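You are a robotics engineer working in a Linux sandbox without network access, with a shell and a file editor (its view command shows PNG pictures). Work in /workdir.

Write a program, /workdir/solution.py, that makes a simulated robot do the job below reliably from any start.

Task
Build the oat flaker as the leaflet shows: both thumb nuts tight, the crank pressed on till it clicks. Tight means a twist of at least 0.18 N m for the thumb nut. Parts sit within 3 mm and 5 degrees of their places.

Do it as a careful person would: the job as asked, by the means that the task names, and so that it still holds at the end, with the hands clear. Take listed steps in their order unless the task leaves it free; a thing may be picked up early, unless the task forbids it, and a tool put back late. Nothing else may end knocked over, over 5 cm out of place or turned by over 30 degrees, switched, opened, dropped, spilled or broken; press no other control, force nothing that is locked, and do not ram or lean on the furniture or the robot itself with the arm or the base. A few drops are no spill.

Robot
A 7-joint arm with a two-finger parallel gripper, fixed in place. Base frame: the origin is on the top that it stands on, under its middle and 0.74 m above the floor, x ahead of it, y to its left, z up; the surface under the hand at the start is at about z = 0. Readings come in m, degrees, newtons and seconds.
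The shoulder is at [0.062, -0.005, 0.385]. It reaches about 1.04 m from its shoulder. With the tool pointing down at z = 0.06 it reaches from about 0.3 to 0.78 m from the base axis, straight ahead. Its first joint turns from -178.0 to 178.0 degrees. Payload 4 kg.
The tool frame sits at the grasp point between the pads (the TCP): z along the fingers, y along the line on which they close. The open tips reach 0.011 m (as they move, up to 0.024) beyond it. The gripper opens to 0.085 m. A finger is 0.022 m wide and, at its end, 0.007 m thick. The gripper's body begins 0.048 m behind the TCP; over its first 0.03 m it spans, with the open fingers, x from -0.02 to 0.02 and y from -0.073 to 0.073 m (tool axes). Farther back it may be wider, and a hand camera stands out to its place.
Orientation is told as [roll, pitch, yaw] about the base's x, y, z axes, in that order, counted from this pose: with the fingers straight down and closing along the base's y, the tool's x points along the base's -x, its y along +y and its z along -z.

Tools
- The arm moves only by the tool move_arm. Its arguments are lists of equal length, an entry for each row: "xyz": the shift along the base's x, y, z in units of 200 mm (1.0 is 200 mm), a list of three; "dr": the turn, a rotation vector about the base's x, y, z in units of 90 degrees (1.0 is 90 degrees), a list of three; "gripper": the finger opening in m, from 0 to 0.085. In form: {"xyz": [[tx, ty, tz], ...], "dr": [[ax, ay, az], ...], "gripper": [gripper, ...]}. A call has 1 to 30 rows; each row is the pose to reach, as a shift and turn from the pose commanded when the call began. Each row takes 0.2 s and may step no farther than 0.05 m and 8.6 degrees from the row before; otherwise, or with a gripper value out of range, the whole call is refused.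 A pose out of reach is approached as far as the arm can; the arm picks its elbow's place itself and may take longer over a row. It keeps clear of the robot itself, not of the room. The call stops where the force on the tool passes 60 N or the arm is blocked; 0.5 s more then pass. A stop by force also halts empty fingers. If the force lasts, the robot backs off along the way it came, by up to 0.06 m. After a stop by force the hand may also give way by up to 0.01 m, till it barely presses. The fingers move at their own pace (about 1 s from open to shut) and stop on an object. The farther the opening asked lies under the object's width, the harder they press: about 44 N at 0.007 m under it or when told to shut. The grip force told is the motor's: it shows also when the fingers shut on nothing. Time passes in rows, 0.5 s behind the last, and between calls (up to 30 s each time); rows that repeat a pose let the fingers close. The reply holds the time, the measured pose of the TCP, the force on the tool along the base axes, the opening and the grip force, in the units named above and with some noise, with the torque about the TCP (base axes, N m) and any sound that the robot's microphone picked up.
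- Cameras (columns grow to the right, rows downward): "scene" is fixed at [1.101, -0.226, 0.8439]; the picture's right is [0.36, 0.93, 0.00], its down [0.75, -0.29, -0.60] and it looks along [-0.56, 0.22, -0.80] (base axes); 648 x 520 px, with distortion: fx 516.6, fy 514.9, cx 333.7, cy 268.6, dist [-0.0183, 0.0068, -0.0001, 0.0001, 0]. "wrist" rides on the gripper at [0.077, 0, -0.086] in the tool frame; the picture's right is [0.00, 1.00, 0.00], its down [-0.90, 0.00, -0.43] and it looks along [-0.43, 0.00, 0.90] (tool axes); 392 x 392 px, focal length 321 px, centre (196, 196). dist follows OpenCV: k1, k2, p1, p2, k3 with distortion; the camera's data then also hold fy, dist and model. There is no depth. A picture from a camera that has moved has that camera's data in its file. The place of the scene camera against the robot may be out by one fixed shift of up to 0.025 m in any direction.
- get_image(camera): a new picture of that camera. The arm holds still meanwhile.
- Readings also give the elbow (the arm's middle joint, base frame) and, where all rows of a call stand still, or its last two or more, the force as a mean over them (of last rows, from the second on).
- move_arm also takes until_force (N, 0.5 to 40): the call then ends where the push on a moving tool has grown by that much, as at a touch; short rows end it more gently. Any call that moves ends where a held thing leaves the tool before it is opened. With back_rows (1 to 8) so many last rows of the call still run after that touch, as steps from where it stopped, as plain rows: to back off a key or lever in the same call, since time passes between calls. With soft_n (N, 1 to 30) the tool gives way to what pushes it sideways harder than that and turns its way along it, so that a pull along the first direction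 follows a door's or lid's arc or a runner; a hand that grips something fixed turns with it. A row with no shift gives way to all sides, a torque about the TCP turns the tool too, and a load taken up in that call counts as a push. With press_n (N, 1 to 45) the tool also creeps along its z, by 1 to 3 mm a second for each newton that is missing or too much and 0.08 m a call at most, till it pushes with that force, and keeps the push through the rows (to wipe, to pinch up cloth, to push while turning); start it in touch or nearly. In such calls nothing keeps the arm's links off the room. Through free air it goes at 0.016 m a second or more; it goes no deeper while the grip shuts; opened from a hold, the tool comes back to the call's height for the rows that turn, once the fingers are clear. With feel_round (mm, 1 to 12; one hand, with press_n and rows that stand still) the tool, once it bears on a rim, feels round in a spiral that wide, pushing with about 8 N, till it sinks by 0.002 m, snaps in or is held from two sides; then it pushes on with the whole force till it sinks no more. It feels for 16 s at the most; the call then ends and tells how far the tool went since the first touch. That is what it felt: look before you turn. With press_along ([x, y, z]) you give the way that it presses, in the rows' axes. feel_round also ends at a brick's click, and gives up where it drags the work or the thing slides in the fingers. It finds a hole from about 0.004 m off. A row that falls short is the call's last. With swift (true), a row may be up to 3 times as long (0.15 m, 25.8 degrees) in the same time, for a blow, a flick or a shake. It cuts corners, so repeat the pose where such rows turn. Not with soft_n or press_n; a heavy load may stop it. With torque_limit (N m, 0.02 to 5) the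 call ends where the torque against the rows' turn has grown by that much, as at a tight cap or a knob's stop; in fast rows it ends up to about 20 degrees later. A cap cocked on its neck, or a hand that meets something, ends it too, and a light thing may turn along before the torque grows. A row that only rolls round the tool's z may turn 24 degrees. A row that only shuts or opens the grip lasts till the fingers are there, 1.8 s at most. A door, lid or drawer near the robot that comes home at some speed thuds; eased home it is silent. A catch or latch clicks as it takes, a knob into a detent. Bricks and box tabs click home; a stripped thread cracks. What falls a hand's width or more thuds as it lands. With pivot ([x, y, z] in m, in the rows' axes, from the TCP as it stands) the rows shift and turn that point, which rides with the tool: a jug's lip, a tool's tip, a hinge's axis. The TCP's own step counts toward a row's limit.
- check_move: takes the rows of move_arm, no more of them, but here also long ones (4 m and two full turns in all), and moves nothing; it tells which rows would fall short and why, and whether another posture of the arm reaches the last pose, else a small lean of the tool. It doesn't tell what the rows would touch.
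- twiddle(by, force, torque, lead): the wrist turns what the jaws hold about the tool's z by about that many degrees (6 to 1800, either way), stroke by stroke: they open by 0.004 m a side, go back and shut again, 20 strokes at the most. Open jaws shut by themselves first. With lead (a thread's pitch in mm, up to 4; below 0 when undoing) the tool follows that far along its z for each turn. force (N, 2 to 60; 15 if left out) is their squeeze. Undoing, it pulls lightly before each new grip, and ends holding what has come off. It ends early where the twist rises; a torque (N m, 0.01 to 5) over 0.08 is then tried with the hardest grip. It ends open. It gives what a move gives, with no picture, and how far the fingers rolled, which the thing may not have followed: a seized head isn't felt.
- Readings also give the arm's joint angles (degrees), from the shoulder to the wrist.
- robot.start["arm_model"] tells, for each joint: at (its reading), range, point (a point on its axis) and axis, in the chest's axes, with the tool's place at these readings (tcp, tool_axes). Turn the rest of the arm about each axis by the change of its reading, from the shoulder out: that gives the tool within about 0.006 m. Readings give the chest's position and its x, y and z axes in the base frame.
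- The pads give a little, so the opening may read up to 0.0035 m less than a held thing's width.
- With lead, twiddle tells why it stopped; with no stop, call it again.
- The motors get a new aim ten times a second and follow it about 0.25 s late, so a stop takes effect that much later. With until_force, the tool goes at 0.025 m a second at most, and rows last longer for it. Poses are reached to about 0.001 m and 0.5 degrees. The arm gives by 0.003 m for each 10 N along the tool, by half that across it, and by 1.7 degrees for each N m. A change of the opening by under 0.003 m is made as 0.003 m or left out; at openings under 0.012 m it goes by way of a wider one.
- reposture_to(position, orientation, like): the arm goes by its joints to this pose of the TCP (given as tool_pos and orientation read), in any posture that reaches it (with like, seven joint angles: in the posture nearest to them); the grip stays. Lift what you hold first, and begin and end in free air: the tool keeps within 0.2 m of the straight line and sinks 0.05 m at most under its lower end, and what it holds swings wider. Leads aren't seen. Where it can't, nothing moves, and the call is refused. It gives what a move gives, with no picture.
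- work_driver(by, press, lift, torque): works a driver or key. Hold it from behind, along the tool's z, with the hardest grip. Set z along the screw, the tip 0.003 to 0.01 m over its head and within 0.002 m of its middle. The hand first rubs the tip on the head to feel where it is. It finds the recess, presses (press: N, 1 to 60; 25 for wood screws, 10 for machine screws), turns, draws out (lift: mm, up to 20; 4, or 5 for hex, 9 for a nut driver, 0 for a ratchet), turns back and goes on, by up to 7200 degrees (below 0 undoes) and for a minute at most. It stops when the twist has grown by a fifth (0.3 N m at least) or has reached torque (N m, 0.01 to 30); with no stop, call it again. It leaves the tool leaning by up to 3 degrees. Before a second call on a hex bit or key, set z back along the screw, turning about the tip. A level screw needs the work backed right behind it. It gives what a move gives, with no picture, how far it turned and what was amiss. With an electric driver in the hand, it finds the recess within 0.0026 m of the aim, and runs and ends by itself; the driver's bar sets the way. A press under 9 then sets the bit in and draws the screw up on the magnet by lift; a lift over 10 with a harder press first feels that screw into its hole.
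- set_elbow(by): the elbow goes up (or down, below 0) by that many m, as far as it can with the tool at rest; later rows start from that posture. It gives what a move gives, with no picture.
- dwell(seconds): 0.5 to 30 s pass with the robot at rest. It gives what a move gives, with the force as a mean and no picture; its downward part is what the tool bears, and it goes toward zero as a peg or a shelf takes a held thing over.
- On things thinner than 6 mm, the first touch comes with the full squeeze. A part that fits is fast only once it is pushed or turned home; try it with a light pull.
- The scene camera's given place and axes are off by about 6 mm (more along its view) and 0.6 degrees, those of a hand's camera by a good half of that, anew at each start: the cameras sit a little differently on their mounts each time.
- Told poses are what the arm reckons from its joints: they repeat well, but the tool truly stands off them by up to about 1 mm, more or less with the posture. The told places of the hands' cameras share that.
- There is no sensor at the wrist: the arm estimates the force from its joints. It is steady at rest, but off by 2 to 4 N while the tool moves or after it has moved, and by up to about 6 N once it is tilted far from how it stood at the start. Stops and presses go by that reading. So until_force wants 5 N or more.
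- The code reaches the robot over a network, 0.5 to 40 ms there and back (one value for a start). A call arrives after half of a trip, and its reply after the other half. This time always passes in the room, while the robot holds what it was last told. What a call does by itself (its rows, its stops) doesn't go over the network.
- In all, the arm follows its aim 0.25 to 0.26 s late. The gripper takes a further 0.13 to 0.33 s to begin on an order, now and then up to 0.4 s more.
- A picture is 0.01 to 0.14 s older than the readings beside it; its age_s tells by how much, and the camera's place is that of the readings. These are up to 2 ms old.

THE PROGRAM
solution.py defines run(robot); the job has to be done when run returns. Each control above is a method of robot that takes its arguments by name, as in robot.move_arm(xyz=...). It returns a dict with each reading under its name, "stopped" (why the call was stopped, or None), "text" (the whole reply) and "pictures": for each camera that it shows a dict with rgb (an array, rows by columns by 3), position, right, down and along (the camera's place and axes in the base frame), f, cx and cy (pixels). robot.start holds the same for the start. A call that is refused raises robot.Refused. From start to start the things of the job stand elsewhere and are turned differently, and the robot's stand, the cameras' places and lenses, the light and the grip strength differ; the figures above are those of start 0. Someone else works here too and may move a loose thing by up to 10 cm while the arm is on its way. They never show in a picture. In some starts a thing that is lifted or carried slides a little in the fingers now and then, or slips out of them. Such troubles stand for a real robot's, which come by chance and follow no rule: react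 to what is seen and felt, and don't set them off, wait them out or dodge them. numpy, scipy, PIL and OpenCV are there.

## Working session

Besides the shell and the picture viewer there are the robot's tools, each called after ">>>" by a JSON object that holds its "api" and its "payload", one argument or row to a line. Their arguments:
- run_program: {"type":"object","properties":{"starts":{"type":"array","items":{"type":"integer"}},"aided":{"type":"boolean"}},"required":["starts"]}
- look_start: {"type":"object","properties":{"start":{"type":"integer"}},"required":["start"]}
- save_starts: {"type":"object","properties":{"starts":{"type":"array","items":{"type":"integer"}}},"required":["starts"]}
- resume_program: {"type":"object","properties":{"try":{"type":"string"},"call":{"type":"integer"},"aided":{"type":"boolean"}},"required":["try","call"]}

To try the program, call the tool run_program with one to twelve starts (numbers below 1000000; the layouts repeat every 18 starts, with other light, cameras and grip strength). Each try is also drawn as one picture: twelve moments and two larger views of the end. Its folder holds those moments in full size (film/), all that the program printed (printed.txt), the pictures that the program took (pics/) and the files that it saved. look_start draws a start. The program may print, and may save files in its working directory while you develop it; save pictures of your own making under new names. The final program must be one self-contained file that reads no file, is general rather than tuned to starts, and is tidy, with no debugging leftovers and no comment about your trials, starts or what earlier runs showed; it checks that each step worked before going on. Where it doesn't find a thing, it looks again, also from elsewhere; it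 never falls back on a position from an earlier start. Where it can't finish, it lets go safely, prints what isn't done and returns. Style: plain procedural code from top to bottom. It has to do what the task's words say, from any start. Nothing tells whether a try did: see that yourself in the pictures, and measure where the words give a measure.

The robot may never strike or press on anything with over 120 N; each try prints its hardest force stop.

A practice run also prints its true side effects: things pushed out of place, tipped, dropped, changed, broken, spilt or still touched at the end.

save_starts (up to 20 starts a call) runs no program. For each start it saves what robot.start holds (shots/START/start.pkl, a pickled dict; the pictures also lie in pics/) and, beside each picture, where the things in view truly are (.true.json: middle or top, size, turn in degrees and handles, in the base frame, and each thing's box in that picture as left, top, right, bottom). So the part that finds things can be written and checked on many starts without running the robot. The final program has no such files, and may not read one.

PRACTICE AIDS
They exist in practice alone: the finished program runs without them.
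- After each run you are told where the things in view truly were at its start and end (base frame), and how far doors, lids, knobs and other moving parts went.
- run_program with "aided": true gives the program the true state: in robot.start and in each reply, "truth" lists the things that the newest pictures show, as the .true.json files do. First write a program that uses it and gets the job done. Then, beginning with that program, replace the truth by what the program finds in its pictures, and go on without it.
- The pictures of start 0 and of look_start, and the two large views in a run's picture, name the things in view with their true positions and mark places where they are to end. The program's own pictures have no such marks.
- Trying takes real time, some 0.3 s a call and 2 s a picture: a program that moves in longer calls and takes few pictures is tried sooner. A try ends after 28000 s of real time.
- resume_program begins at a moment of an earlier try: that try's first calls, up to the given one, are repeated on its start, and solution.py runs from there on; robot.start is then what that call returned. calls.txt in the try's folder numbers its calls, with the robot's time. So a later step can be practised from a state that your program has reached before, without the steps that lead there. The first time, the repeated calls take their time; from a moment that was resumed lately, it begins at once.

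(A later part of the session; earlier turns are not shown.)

```bash
cd /workdir && ls && wc -l src/*.py dev*.py measure.py && cat src/10_geometry.py src/20_parts.py
```

```text
dev.py
dev_collect.py
e1.py
e2.py
e3.py
kin.py
lib0.py
measure.py
mk.sh
pics
runs
shots
solution.py
src
start0
t1.py
tmp
  178 src/10_geometry.py
  163 src/20_parts.py
  218 src/30_arm.py
  111 src/40_camera.py
   12 dev.py
   46 dev_collect.py
  126 measure.py
  854 total
"""Builds the oat flaker as its leaflet shows.

Every part is described by a few convex solids. These serve to fit the part's outline
in the wrist camera's pictures, and to plan grips and paths that touch nothing else.
A pose is a 4 x 4 matrix; lengths are in metres unless they are marked as mm.
"""
import itertools

import cv2
import numpy as np
from scipy.spatial.transform import Rotation

MM = 0.001
X, Y, Z = np.eye(3)


# ---------------------------------------------------------------- poses

def unit(v):
    v = np.asarray(v, float)
    return v / np.maximum(np.linalg.norm(v, axis=-1, keepdims=True), 1e-12)


def pose(position=(0, 0, 0), rotation=None):
    T = np.eye(4)
    T[:3, 3] = position
    if rotation is not None:
        T[:3, :3] = rotation
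    return T


def spin(axis, degrees):
    return Rotation.from_rotvec(unit(axis) * degrees, degrees=True).as_matrix()


def turn(axis, degrees):
    return pose(rotation=spin(axis, degrees))


def shifted(T, shift):
    return pose(shift) @ T


def inverse(T):
    return pose(-T[:3, 3] @ T[:3, :3], T[:3, :3].T)


def apply(T, points):
    return np.asarray(points) @ T[:3, :3].T + T[:3, 3]


def difference(A, B):
    """The turn (rotation vector, radians) and the shift that lead from pose B to pose A."""
    return np.r_[Rotation.from_matrix(A[:3, :3] @ B[:3, :3].T).as_rotvec(), A[:3, 3] - B[:3, 3]]


def nudged(T, step):
    return pose(T[:3, 3] + step[3:], Rotation.from_rotvec(step[:3]).as_matrix() @ T[:3, :3])


def gap(A, B):
    """Distance and angle (degrees) between two poses."""
    d = difference(A, B)
    return np.linalg.norm(d[3:]), np.degrees(np.linalg.norm(d[:3]))


def angle(a, b):
    return np.degrees(np.arccos(np.clip(unit(a) @ unit(b), -1, 1)))


def aligning(a, b):
    """The smallest rotation that takes direction a to direction b."""
    axis = np.cross(a, b)
    if np.linalg.norm(axis) < 1e-9:
        axis = np.cross(a, X if abs(unit(a)[0]) < 0.9 else Y)
    return spin(axis, angle(a, b))


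def heading(degrees):
    return spin(Z, degrees) @ X


# ---------------------------------------------------------------- solids and models

def solid(ring_a, ring_b, colour=None):
    """A convex solid between two rings of corners (mm): its faces and its edges."""
    a, b = np.array(ring_a) * MM, np.array(ring_b) * MM
    n = len(a)
    corners = np.vstack([a, b])
    cap = np.cross(a[1] - a[0], a[2] - a[1])
    normals = unit(np.vstack([np.cross(np.roll(a, -1, 0) - a, b - a), cap, cap]))
    anchors = np.vstack([a, a[0], b[0]])
    normals *= np.sign(((anchors - corners.mean(0)) * normals).sum(1))[:, None]
    edges = []
    for i in range(n):
        j = (i + 1) % n
        edges += [(a[i], a[j], normals[i], normals[n]), (b[i], b[j], normals[i], normals[n + 1]),
                  (a[j], b[j], normals[i], normals[j])]
    return {"corners": corners, "normals": normals, "offsets": (normals * anchors).sum(1),
            "edges": edges, "colour": colour}


def box(xs, ys, zs, colour=None):
    ring = [(xs[0], ys[0]), (xs[1], ys[0]), (xs[1], ys[1]), (xs[0], ys[1])]
    return solid([(x, y, zs[0]) for x, y in ring], [(x, y, zs[1]) for x, y in ring], colour)


def circle(centre, axis, radius, sides=24):
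    a = np.arange(sides)[:, None] * 2 * np.pi / sides
    u = unit(np.cross(axis, X if abs(axis[0]) < 0.9 else Y))
    return np.asarray(centre) + radius * 1.005 * (np.cos(a) * u + np.sin(a) * np.cross(axis, u))


def cone(origin, axis, span, radii, colour=None, sides=24):
    radii = np.broadcast_to(radii, 2)
    return solid(*[circle(origin + axis * s, axis, r, sides) for s, r in zip(span, radii)], colour)


def rounded(xs, ys, z, radius):
    """The corners of a level rectangle with rounded corners."""
    centres = [(xs[1] - radius, ys[1] - radius), (xs[0] + radius, ys[1] - radius),
               (xs[0] + radius, ys[0] + radius), (xs[1] - radius, ys[0] + radius)]
    return np.array([(x, y, z) + radius * heading(90 * k + a)
                     for k, (x, y) in enumerate(centres) for a in (0, 22.5, 45, 67.5, 90)])


def distance(shape, points):
    """How far points in a model's own frame lie outside it (below zero: inside)."""
    depth = points @ shape["normals"].T - shape["offsets"]
    return np.maximum.reduceat(depth, shape["starts"], axis=1).min(1)


def model(solids, rims=(), spacing=2.0 * MM):
    """Joins solids and the rims of their holes (ring, face normal); samples all true edges."""
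    corners = np.vstack([s["corners"] for s in solids])
    middle = (corners.min(0) + corners.max(0)) / 2
    shape = {"solids": solids, "corners": corners, "middle": middle,
             "radius": np.linalg.norm(corners - middle, axis=1).max(),
             "normals": np.vstack([s["normals"] for s in solids]),
             "offsets": np.concatenate([s["offsets"] for s in solids]),
             "starts": np.cumsum([0] + [len(s["normals"]) for s in solids[:-1]])}
    edges = [e for s in solids for e in s["edges"]]
    for ring, normal in rims:
        edges += [(a * MM, b * MM, normal, normal) for a, b in zip(ring, np.roll(ring, -1, 0))]
    rows = []
    for a, b, first, second in edges:
        count = max(1, round(np.linalg.norm(b - a) / spacing + 0.01))
        along = (np.arange(count)[:, None] + 0.5) / count
        rows.append(np.c_[a + along * (b - a), np.tile(np.r_[unit(b - a), first, second], (count, 1))])
    point, tangent, first, second = np.split(np.vstack(rows), 4, axis=1)
    bend = (first * second).sum(1)
    rim, sharp = bend > 0.9999, bend < 0.85

    def inside(a, b):
        return distance(shape, point + 0.2 * MM * (a * first + b * second)) < 0

    beside = inside(1, -1).astype(int) + inside(-1, 1)
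    seam = sharp & ((beside == 2) | ((beside == 1) & ~inside(1, 1)))
    keep = rim | ~(seam | (distance(shape, point) < -0.1 * MM))
    shape.update(point=point[keep], tangent=tangent[keep], first=first[keep], second=second[keep],
                 crease=(sharp | rim)[keep], rim=rim[keep])
    return shape


def blocked(shape, points, eye, swell):
    """Which of the points a model, swollen by so much, hides from the eye (all in its frame)."""
    hidden = np.zeros(len(points), bool)
    rays = unit(points - eye)
    towards = shape["middle"] - eye
    near = np.flatnonzero(towards @ towards - (rays @ towards) ** 2 < (shape["radius"] + abs(swell)) ** 2)
    if len(near):
        slope = (eye - points[near]) @ shape["normals"].T
        slope[np.abs(slope) < 1e-12] = 1e-12
        t = (shape["offsets"] + swell - points[near] @ shape["normals"].T) / slope
        enter = np.maximum.reduceat(np.where(slope < 0, t, 0), shape["starts"], axis=1)
        leave = np.minimum.reduceat(np.where(slope > 0, t, 1), shape["starts"], axis=1)
        hidden[near] = (np.maximum(enter, 0) < np.minimum(leave, 1)).any(1)
    return hidden


# ---------------------------------------------------------------- the parts (mm)

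ORIGIN = np.zeros(3)
BOARD_TOP = 14 * MM


def holes(axis, height, places):
    """The rims, on both faces, of upright holes at (place along the axis, radius)."""
    return [(circle(axis * at + Z * z, Z, r), Z * side) for at, r in places for z, side in ((0, -1), (height, 1))]


def frame_model():
    solids = [box((-70, 70), (-60, 60), (0, 14), "black"), box((-31.2, 31.2), (38.2, 50), (14, 59.3), "wood")]
    for side in (-1, 1):
        solids.append(box(sorted((side * 31.2, side * 52.8)), (-49.8, 49.8), (14, 70.2), "wood"))
        for y, radius, top in ((-36, 2.9, 100.6), (0, 3.9, 124), (36, 2.9, 100.6)):
            foot = np.array([side * 42, y, 0])
            solids += [cone(foot, Z, (70.2, top - 1), radius, "steel", 16),
                       cone(foot, Z, (top - 1, top), (radius, radius - 1), "steel", 16)]
    return model(solids, spacing=3 * MM)


def scoop_model():
    xs, ys = (-29, 29), (-42.8, 42.8)
    return model([solid(rounded(xs, ys, 0, 4), rounded(xs, ys, 36, 4), "green"),
                  cone(Z * 20, -Y, (42.8, 52), 3.8, "wood"), cone(Z * 20, -Y, (52, 59.7), 7.9, "wood")],
                 [(rounded((-26.6, 26.6), (-40.4, 40.4), 36, 2), Z)])


def bearing_model():
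    blocks = [box((-8, 8), ys, (12.5, 21), "white") for ys in ((-48, -20), (-11, 11), (20, 48))]
    return model([box((-8, 8), (-48, 48), (0, 12.5), "white")] + blocks,
                 holes(Y, 21, ((-36, 3.5), (0, 4.5), (36, 3.5))))


def roller_model(colour, end):
    return model([cone(ORIGIN, X, (-32, 32), 15, colour), cone(ORIGIN, X, (-51.7, -32), 3.9, "steel", 16),
                  cone(ORIGIN, X, (32, end), 3.9, "steel", 16)])


def lathe_model(colour, sections, rims=()):
    return model([cone(ORIGIN, Z, span, radii, colour, 36) for span, radii in sections],
                 [(circle(Z * z, Z, r, 36), Z * side) for z, r, side in rims])


MODELS = {
    "frame": frame_model(),
    "scoop": scoop_model(),
    "bearing": bearing_model(),
    "idle roller": roller_model("steel", 51.7),
    "drive roller": roller_model("brass", 77.5),
    "keeper": model([box((-7.9, 7.9), (-48, 48), (0, 12), "black")], holes(Y, 12, ((-36, 3.5), (0, 4.5), (36, 3.5)))),
    "bridge": model([box((-56, 56), (-24, 24), (0, 8), "wood")], holes(X, 8, ((-42, 4.6), (0, 15.7), (42, 4.6)))),
    "nut": lathe_model("brass", (((0, 4), 8), ((4, 13.8), 12.7)), ((0, 4.6, -1), (13.8, 4.6, 1))),
    "hopper": lathe_model("green", (((0, 7), 14.7), ((7, 21), 20.5), ((21, 42.5), (20.5, 29)), ((42.5, 66), 29)),
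                          ((66, 25.9, 1),)),
    "lid": lathe_model("wood", (((0, 6), 25), ((6, 11), 29.3), ((11, 19), 8.1), ((19, 31), 10.8))),
    "crank": model([cone(ORIGIN, X, (0, 20.5), 10, "steel"), box((15.5, 20), (-5.5, 5.5), (-52, 0), "steel"),
                    cone(-Z * 50.2, X, (20, 50), 9.5, "red")], [(circle(ORIGIN, X, 4.4), -X)]),
    "board": model([solid(*[rounded((-430, 430), (-120, 120), z, 20) for z in (0, 14)], "board")], spacing=10 * MM),
    "leaflet": model([solid(*[[(x, 0, 0), (x, 134, 265), (x, 140, 265), (x, 193, 0)] for x in (-210, 210)], "white")],
                     spacing=10 * MM),
    "table": model([box((-2000, 2000), (-2000, 2000), (-300, 0))], spacing=1),
    "stand": model([box((-115, 115), (-135, 220), (0, 103)), cone(X * 60, Z, (103, 440), 55, sides=12),
                    cone(np.array([-75, 160, 0]), Z, (103, 900), 50, sides=12)], spacing=1),
    "rest": model([box((-45, 45), (-18, 18), (0, 8))], spacing=1),
    "cradle": model([box((-12, 12), (-18, 18), (0, 4))], spacing=1),
}

WORLD = {}


def put(name, kind, T):
    WORLD[name] = {"kind": kind, "T": T}


def shape_of(name):
    return MODELS[WORLD[name]["kind"]]


def middle_of(name):
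    return apply(WORLD[name]["T"], shape_of(name)["middle"])


def surface(solids, spacing):
    """Points spread over the faces of solids."""
    def between(a, b):
        count = int(np.ceil(np.linalg.norm(b - a, axis=-1).max() / spacing)) + 1
        return np.linspace(a, b, count)

    points = []
    for s in solids:
        a, b = np.split(s["corners"], 2)
        for i in range(len(a)):
            j = (i + 1) % len(a)
            edge = between(np.array([a[i], b[i]]), np.array([a[j], b[j]]))
            points.append(between(edge[:, 0], edge[:, 1]).reshape(-1, 3))
            points += [between(edge[:, k], ring.mean(0) + 0 * edge[:, k]).reshape(-1, 3) for k, ring in enumerate((a, b))]
    points = np.vstack(points)
    _, first = np.unique(np.round(points / spacing), axis=0, return_index=True)
    return np.vstack([points[first]] + [s["corners"] for s in solids if len(s["corners"]) <= 16])


def clearance(points, skip=(), limit=0.03):
    """The least distance of the points from the known things, up to the limit."""
    points = points.reshape(-1, 3)
    low, high = points.min(0) - limit, points.max(0) + limit
    least = limit
    for name, thing in WORLD.items():
        if name in skip:
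            continue
        shape = MODELS[thing["kind"]]
        corners = apply(thing["T"], shape["corners"])
        a, b = corners.min(0), corners.max(0)
        if (a > high).any() or (b < low).any():
            continue
        near = points[((points > a - least) & (points < b + least)).all(1)]
        if len(near):
            least = min(least, distance(shape, apply(inverse(thing["T"]), near)).min())
        if least < 0:
            break
    return least


# ---------------------------------------------------------------- the hand (mm, tool frame)

HAND_SHAPES = {}


def tip_reach(opening):
    """How far the finger tips stand out beyond the tool's centre."""
    return np.sqrt(0.0571 ** 2 - (opening / 2 - 0.005) ** 2) - 0.0323


def hand_shape(opening):
    """The hand at an opening: its fingers as a model, and fine and coarse points on all of it."""
    key = round(opening / MM)
    if key not in HAND_SHAPES:
        half, tip = key / 2, tip_reach(key * MM) / MM
        pads, links = [], []
        for side in (-1, 1):
            pads += [box((-11, 11), sorted((side * half, side * (half + 7.5))), (tip - 37.5, tip)),
                     box((-8, 8), sorted((side * (half + 7.5), side * (half + 13.5))), (tip - 37.5, tip - 6))]
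            outline = np.float32([(half + 1, tip - 38), (half + 14, tip - 36), (half + 32, tip - 42),
                                  (63 + 0.2 * half, -62 - 0.6 * half), (60, -98), (8, -98)])
            outline = cv2.convexHull(outline)[:, 0].astype(float)
            links.append(solid(*[[(x, side * y, z) for y, z in outline] for x in (-19.5, 19.5)]))
        palm = [(-22, -48), (22, -48), (43, -80), (43, -100), (-43, -100), (-43, -80)]
        links.append(solid(*[[(x, y, z) for y, z in palm] for x in (-19.5, 19.5)]))
        body = [cone(ORIGIN, Z, (-280, -95), 40, sides=16), box((-57, -30), (-15, 15), (-124, -83)),
                box((35, 99), (-16, 16), (-125, -80)), box((35, 81), (-48, 48), (-170, -134))]
        HAND_SHAPES[key] = {
            "model": model(pads + links, spacing=1),
            "fine": np.vstack([surface(pads, 3 * MM), surface(links, 6 * MM), surface(body, 12 * MM)]),
            "coarse": np.vstack([surface(pads, 9 * MM), surface(links + body, 18 * MM)])}
    return HAND_SHAPES[key]


for part_shape in MODELS.values():
    if part_shape["radius"] < 0.15:
        part_shape["skin"] = surface(part_shape["solids"], 5 * MM)
```

```bash
cd /workdir && cat src/30_arm.py src/40_camera.py dev.py dev_collect.py
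```

```text
# ---------------------------------------------------------------- the arm

STATE = {}
TOOL_DOWN = np.diag([-1.0, 1.0, -1.0])
JOINT_MARGIN = np.radians([8, 6, 8, 5, 8, 6, 14])


def forward(q):
    """Tool poses, joint points and joint axes for rows of joint angles."""
    arm = STATE["arm"]
    R, t = np.tile(np.eye(3), (len(q), 1, 1)), np.zeros((len(q), 3))
    points, axes = [], []
    for j in range(7):
        points.append(R @ arm["point"][j] + t)
        axes.append(R @ arm["axis"][j])
        R = R @ Rotation.from_rotvec((q[:, j] - arm["at"][j])[:, None] * arm["axis"][j]).as_matrix()
        t = points[-1] - R @ arm["point"][j]
    T = np.tile(np.eye(4), (len(q), 1, 1))
    T[:, :3, :3], T[:, :3, 3] = R @ arm["tool"][:3, :3], R @ arm["tool"][:3, 3] + t
    return T, np.stack(points, 1), np.stack(axes, 1)


def postures(tools):
    """Elbow-up joint angles for tool poses, and whether each lies well within the arm's range."""
    tools = np.reshape(tools, (-1, 4, 4))
    home, points, _ = (a[0] for a in forward(np.zeros((1, 7))))
    upper, fore = points[3, 2] - points[1, 2], points[5, 2] - points[3, 2]
    wrist = tools[:, :3, 3] - (home[2, 3] - points[5, 2]) * tools[:, :3, 2] - points[1] * (1, 0, 1)
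    out = np.hypot(wrist[:, 0], wrist[:, 1])
    bend = np.arccos(np.clip(((wrist ** 2).sum(1) - upper ** 2 - fore ** 2) / (2 * upper * fore), -0.99, 0.995))
    q = np.zeros((len(tools), 7))
    q[:, 0], q[:, 3] = np.arctan2(wrist[:, 1], wrist[:, 0]), bend
    q[:, 1] = np.arctan2(out, wrist[:, 2]) - np.arctan2(fore * np.sin(bend), upper + fore * np.cos(bend))
    forearm = Rotation.from_euler("ZY", np.c_[q[:, 0], q[:, 1] + bend]).as_matrix()
    M = forearm.transpose(0, 2, 1) @ tools[:, :3, :3] @ home[:3, :3].T
    side = np.where(M[:, 0, 2] < -0.25 * np.abs(M[:, 1, 2]), -1, 1)
    q[:, 4] = -np.arctan2(side * M[:, 1, 2], side * M[:, 0, 2])
    q[:, 5] = side * np.arccos(np.clip(M[:, 2, 2], -1, 1))
    q[:, 6] = -np.arctan2(side * M[:, 2, 1], -side * M[:, 2, 0])
    free = [0, 1, 3, 4, 5, 6]
    for _ in range(5):
        T, points, axes = forward(q)
        error = np.c_[tools[:, :3, 3] - T[:, :3, 3],
                      0.3 * Rotation.from_matrix(tools[:, :3, :3] @ T[:, :3, :3].transpose(0, 2, 1)).as_rotvec()]
        J = np.concatenate([np.cross(axes, T[:, None, :3, 3] - points), 0.3 * axes], 2)[:, free]
        step = np.linalg.solve(J @ J.transpose(0, 2, 1) + 1e-5 * np.eye(6), J @ error[..., None])[..., 0]
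        q[:, free] += np.clip(step, -0.3, 0.3)
    low, high = STATE["arm"]["range"].T
    ok = (np.linalg.norm(error, axis=1) < 1.5 * MM) & ((q > low + JOINT_MARGIN) & (q < high - JOINT_MARGIN)).all(1)
    return q, ok & (q[:, 3] > np.radians(16)) & (np.abs(q[:, 5]) > np.radians(12))


def connect(robot):
    start, arm = robot.start, robot.start["arm_model"]
    chest = pose(start["chest position"], np.array(start["chest axes"]).T)
    STATE.clear()
    STATE["arm"] = {"at": np.radians(arm["at"]), "range": np.radians(arm["range"]),
                    "point": apply(chest, arm["point"]), "axis": unit(np.array(arm["axis"]) @ chest[:3, :3].T),
                    "tool": chest @ pose(arm["tcp"], Rotation.from_matrix(np.array(arm["tool_axes"]).T).as_matrix())}
    STATE.update(robot=robot, reply=start, opening=0.085, held=None)
    STATE["aim"] = tool()
    WORLD.clear()
    put("table", "table", pose())
    put("stand", "stand", pose())


def tool():
    reply = STATE["reply"]
    return pose(reply["tool_pos"], Rotation.from_euler("xyz", reply["orientation"], degrees=True).as_matrix() @ TOOL_DOWN)


def joints():
    return np.radians(STATE["reply"]["joint angles"])


def width():
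    return STATE["reply"]["width"]


def force():
    return np.array(STATE["reply"].get("mean force", STATE["reply"]["contact_force"]))


def note(reply, aim=None):
    """Keeps a reply, and the pose that the arm now aims at."""
    STATE["reply"] = reply
    STATE["aim"] = tool() if aim is None or reply["stopped"] or gap(aim, tool())[0] > 0.012 else aim
    return not reply["stopped"]


def move(goal, opening=None, step=0.03, rest=0, **options):
    """Moves the tool along a straight line; False if the move was stopped."""
    if opening is not None:
        STATE["opening"] = float(np.clip(opening, 0, 0.085))
    while True:
        start = STATE["aim"]
        way = difference(goal, start)
        count = max(1, int(np.ceil(max(np.linalg.norm(way[3:]) / step, np.degrees(np.linalg.norm(way[:3])) / 7))))
        shares = np.arange(1, min(count, 30 - rest) + 1) / count
        rows = np.r_[shares, [shares[-1]] * rest][:, None] * way
        reply = STATE["robot"].move_arm(xyz=(rows[:, 3:] / 0.2).tolist(), dr=(np.degrees(rows[:, :3]) / 90).tolist(),
                                        gripper=[STATE["opening"]] * len(rows), **options)
        aim = nudged(start, rows[-1])
        if not note(reply, aim) or STATE["aim"] is not aim:
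            return False
        if shares[-1] == 1:
            return True


def fingers(opening):
    return move(STATE["aim"], opening)


def settle(goal):
    """Moves through free air, and corrects until the reading agrees with the goal."""
    if not move(goal):
        return False
    for _ in range(3):
        off, turned = gap(goal, tool())
        if off < 0.25 * MM and turned < 0.2:
            break
        if not move(nudged(STATE["aim"], difference(goal, tool()))):
            return False
    return True


def carried(tools, opening, detail="coarse"):
    """Points on the hand, and on what it holds, at each of the tool poses."""
    points = hand_shape(opening)[detail]
    if STATE["held"]:
        points = np.vstack([points, apply(STATE["held"]["grip"], MODELS[STATE["held"]["kind"]]["skin"])])
    tools = np.reshape(tools, (-1, 4, 4))
    return points @ tools[:, :3, :3].transpose(0, 2, 1) + tools[:, None, :3, 3]


def links_clear(q):
    """Whether the forearm and the wrist keep off the things on the table."""
    points = forward(np.atleast_2d(q))[1]
    bones = np.concatenate([np.linspace(points[:, a], points[:, b], 6) for a, b in ((3, 5), (5, 6))])
    return clearance(bones, ("stand",), 0.07) > 0.06 and clearance(points[:, 5], (), 0.07) > 0.06


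def line(a, b, step=0.012):
    way = difference(b, a)
    count = int(np.ceil(max(np.linalg.norm(way[3:]), 0.15 * np.linalg.norm(way[:3])) / step)) + 1
    return np.array([nudged(a, s * way) for s in np.linspace(0, 1, max(count, 2))])


def line_reachable(tools):
    q, ok = postures(tools)
    return ok.all() and np.abs(np.diff(q, axis=0)).max() < 0.7 and links_clear(q)


def leg(start, q, goal, opening):
    """A free way between two poses: straight, or by the joints. None if there is none."""
    q_goal, ok = postures(goal)
    if not ok[0]:
        return None
    margin = min(0.014, min(clearance(carried(T, opening)) for T in (start, goal)) - 1.5 * MM)
    if np.abs(q_goal[0] - q).max() < 0.7 and abs(q[2]) < 0.25:
        tools = line(start, goal)
        if line_reachable(tools) and clearance(carried(tools, opening), limit=0.015) > margin:
            return {"goal": goal, "q": q_goal[0], "straight": True}
    path = np.linspace(q, q_goal[0], int(np.abs(q_goal[0] - q).max() / 0.04) + 3)
    tools = forward(path)[0]
    sag = min(start[2, 3], goal[2, 3]) - tools[:, 2, 3].min()
    if sag < 0.04 and links_clear(path) and clearance(carried(tools, opening), limit=0.02) > max(margin, 0.012):
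        return {"goal": goal, "q": q_goal[0], "straight": False}
    return None


def route(goal, opening):
    """Legs that lead to the goal, over the things between if need be."""
    start = STATE["aim"]
    floor = min(start[2, 3], goal[2, 3])
    for level in floor + np.array([0, 0.03, 0.06, 0.1, 0.15, 0.2, 0.27]):
        for back in (0, 0.06):
            ends = [shifted(T, Z * max(0, level - T[2, 3]) - back * T[:3, 2]) for T in (start, goal)]
            legs, here, q = [], start, joints()
            for stop in ends + [goal]:
                if gap(stop, here)[0] < 0.1 * MM and gap(stop, here)[1] < 0.05:
                    continue
                legs.append(leg(here, q, stop, opening))
                if legs[-1] is None:
                    break
                here, q = stop, legs[-1]["q"]
            if None not in legs:
                return legs
    return None


def travel(goal, opening=None):
    """Takes the hand through free air to a pose; False if there is no way or it was stopped."""
    robot = STATE["robot"]
    if opening is not None and abs(opening - STATE["opening"]) > MM:
        if clearance(carried(STATE["aim"], opening)) < 4 * MM:
            move(shifted(STATE["aim"], -0.04 * STATE["aim"][:3, 2]))
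        fingers(opening)
    legs = route(goal, width())
    if legs is None:
        return False
    for part in legs:
        T = part["goal"]
        if part["straight"]:
            arrived = move(T)
        else:
            try:
                angles = Rotation.from_matrix(T[:3, :3] @ TOOL_DOWN).as_euler("xyz", degrees=True)
                arrived = note(robot.reposture_to(position=T[:3, 3].tolist(), orientation=angles.tolist(),
                                                  like=np.degrees(part["q"]).tolist()), T)
            except robot.Refused:
                arrived = False
        if not arrived or gap(T, tool())[0] > 4 * MM:
            STATE["aim"] = tool()
            return False
    return True


# ---------------------------------------------------------------- pictures

def camera_pose(picture):
    axes = np.c_[picture["right"], picture["down"], picture["along"]]
    return pose(picture["position"], Rotation.from_matrix(axes).as_matrix())


def view_of(picture):
    rgb = picture["rgb"].astype(np.float32)
    return {"told": camera_pose(picture), "rgb": cv2.GaussianBlur(rgb, (0, 0), 0.6), "f": picture["f"],
            "centre": np.array([picture["cx"], picture["cy"]]) - 0.5, "size": np.array(rgb.shape[1::-1])}


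def snap():
    """A wrist picture, with where the tool stood for it."""
    view = view_of(STATE["robot"].get_image(camera="wrist")["pictures"]["wrist"])
    view.update(tool=view["told"] @ inverse(STATE["told mount"]), opening=width())
    return view


def eye_of(view):
    return view["tool"] @ STATE["mount"] if "tool" in view else view["told"]


def project(view, points):
    """Pixels of points that are given in the camera's frame."""
    return points[..., :2] / np.maximum(points[..., 2:], 1e-3) * view["f"] + view["centre"]


def pixels(view, points):
    return project(view, apply(inverse(eye_of(view)), points))


def sample(image, uv):
    uv = np.clip(uv, -1e4, 1e4).astype(np.float32)
    return cv2.remap(image, uv[..., 0], uv[..., 1], cv2.INTER_LINEAR)


def in_picture(view, uv, border=3):
    return ((uv > border) & (uv < view["size"] - 1 - border)).all(-1)


def board_in_scene(view):
    """The board's rough pose: the rectangle that is bluest against its surroundings, seen from above."""
    cell = 0.005
    xs = np.arange(-1.1, 1.1, cell)
    grid = np.stack(list(np.meshgrid(xs, xs)) + [np.full((len(xs), len(xs)), BOARD_TOP)], -1)
    uv = pixels(view, grid)
    rgb = sample(view["rgb"], uv) + 8
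    seen = in_picture(view, uv).astype(np.float32)
    blue = np.clip(np.log(rgb[..., 2] / rgb[..., 0]), -0.5, 0.25) * seen
    best = (-np.inf, None)
    for yaw in range(0, 180, 2):
        warp = cv2.getRotationMatrix2D((len(xs) / 2, len(xs) / 2), yaw, 1)
        sums = [[cv2.boxFilter(cv2.warpAffine(a, warp, a.shape), -1, size, normalize=False, borderType=cv2.BORDER_CONSTANT)
                 for size in ((173, 49), (187, 63))] for a in (blue, seen)]
        (inner, outer), (inner_seen, outer_seen) = sums
        score = (inner / (inner_seen + 800) - (outer - inner) / (outer_seen - inner_seen + 300)) * np.sqrt(inner_seen + 1)
        row, column = np.unravel_index(score.argmax(), score.shape)
        if score[row, column] > best[0]:
            at = cv2.invertAffineTransform(warp) @ (column, row, 1) * cell + xs[0]
            best = (score[row, column], pose((*at, 0), spin(Z, yaw)))
    return best[1]


def hidden(points, eye, skip=()):
    """Which of the points the known things hide from an eye."""
    result = np.zeros(len(points), bool)
    for name, thing in WORLD.items():
        if name not in skip and thing["kind"] not in ("table", "rest", "cradle"):
            back = inverse(thing["T"])
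            swell = -0.7 * MM if thing["kind"] == "board" else 0.4 * MM
            result |= blocked(MODELS[thing["kind"]], apply(back, points), apply(back, eye), swell)
    return result


def viewpoints(target, reach, slant, apart=(), skip=(), size=0.02):
    """Tool poses from which the camera sees a target at a distance and slant, the handiest first.

    Directions within 35 degrees of those in `apart` count as less good."""
    leans = [np.eye(3)] + [spin(heading(a), tilt) for tilt in (15, 28, 42) for a in range(0, 360, 45)]
    turns = np.array([lean @ spin(Z, yaw) @ TOOL_DOWN for lean in leans for yaw in range(0, 360, 20)])
    ray = STATE["mount"][:3, :3] @ unit([0, -0.1, 1])
    tools = np.tile(np.eye(4), (len(turns), 1, 1))
    tools[:, :3, :3] = turns
    tools[:, :3, 3] = target - turns @ (STATE["mount"][:3, 3] + reach * ray)
    rays = turns @ ray
    q, ok = postures(tools)
    cost = (np.abs(np.degrees(np.arccos(-rays[:, 2])) - slant) / 15) ** 2 + 0.7 * np.abs(q - joints()).max(1)
    for other in apart:
        cost += 4 * np.maximum(0, 1 - np.degrees(np.arccos(np.clip(rays @ unit(other), -1, 1))) / 35)
    spots = target + size * np.array([ORIGIN, X, -X, Y, -Y])
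    found = []
    for i in np.flatnonzero(ok)[np.argsort(cost[ok])]:
        if len(found) >= 3 and cost[i] > sorted(c for c, _ in found)[2]:
            break
        if clearance(carried(tools[i], width()), limit=0.02) > 0.015 and links_clear(q[i]):
            found.append((cost[i] + 8 * hidden(spots, apply(tools[i], STATE["mount"][:3, 3]), skip).mean(), i))
    return [tools[i] for _, i in sorted(found)[:3]]


def look(target, reach, slant, earlier=(), skip=(), size=0.02):
    """A picture of a target, from another side than the earlier views. None if no place serves."""
    apart = [target - eye_of(view)[:3, 3] for view in earlier]
    for scale in (1, 1.25, 1.6):
        for T in viewpoints(target, reach * scale, slant, apart, skip, size):
            if travel(T):
                return snap()
    return None
import os,glob,pickle,json,time
os.environ['OMP_NUM_THREADS']='1'; os.environ['OPENBLAS_NUM_THREADS']='1'
for _f in sorted(glob.glob('/workdir/src/*.py')): exec(compile(open(_f).read(),_f,'exec'))
class FakeRobot:
    def __init__(s,start): s.start=start
def truth_of(i):
    t={}
    for j in (i%18,i%18+18):
        for c in ('scene','wrist'):
            for k,x in enumerate(json.load(open(f'/workdir/shots/{j}/pics/000_{c}.true.json'))['things']):
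                if not any(y['name']==x['name'] and np.abs(np.array(y['centre'])-x['centre']).max()<0.004 for y in t.values()): t[len(t)]=x
    return list(t.values())


def run(robot):
    import pickle
    connect(robot)
    STATE["told mount"] = STATE["mount"] = inverse(tool()) @ camera_pose(robot.start["pictures"]["wrist"])
    scene = view_of(robot.start["pictures"]["scene"])
    board = board_in_scene(scene)
    put("board", "board", board)
    MODELS["roof"] = model([box((-520, 520), (-420, 420), (0, 275))], spacing=1)
    put("roof", "roof", board)
    out = {"board": board, "survey": [], "close": [], "mount": STATE["mount"], "start": robot.start}
    stops = [apply(board, (u, 0.03 * (-1) ** k, BOARD_TOP)) for k, u in enumerate(np.linspace(-0.42, 0.42, 7))]
    stops.sort(key=lambda p: np.hypot(p[0], p[1]))
    move(shifted(tool(), Z * max(0, 0.34 - tool()[2, 3])))
    for p in stops:
        v = look(p, 0.45, 8, skip=("roof",))
        out["survey"].append(v)
    del WORLD["roof"]
    truth = robot.start["truth"]
    truth = truth["things"] if isinstance(truth, dict) else truth
    fr = [t for t in truth if t["name"] == "flaker frame"][0]
    put("frame", "frame", pose((*fr["centre"][:2], 0.014), spin(Z, fr["yaw"])))
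    n = board[:3, 1] * np.sign(-board[:3, 3] @ board[:3, 1])
    MODELS["wall"] = model([solid(*[[(x, 0, 0), (x, 134, 275), (x, 250, 275), (x, 250, 0)] for x in (-290, 290)])], spacing=1)
    put("wall", "wall", pose(board[:3, 3] + n * 0.15, np.c_[np.cross(n, Z), n, Z]))
    for t in truth:
        if t["name"] == "hopper": put("hopper", "hopper", pose((*t["centre"][:2], 0.014)))
    vs = []
    for slant in (10, 45, 45, 45):
        v = look(middle_of("frame"), 0.24, slant, vs, ("frame",))
        if v: vs.append(v)
    out["frame"] = vs
    for t in truth:
        odd = t["tilt"] > 5 and t["name"] in ("bearing bar", "keeper bar", "thumb nut", "hopper", "hopper lid")
        if odd or t["name"] in ("idle roller", "crank handle"):
            vs = []
            for slant in (20, 40):
                v = look(np.array(t["centre"]), 0.19, slant, vs, ("hopper",))
                if v: vs.append(v)
                else: print("no view", t["name"])
            out["close"].append((t, vs))
    for v in out["survey"] + out["frame"] + [v for _, vs in out["close"] for v in vs]:
        if v: v["rgb"] = v["rgb"].astype(np.float16)
        else: print("missing survey view")
    pickle.dump(out, open("data.pkl", "wb"))
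```

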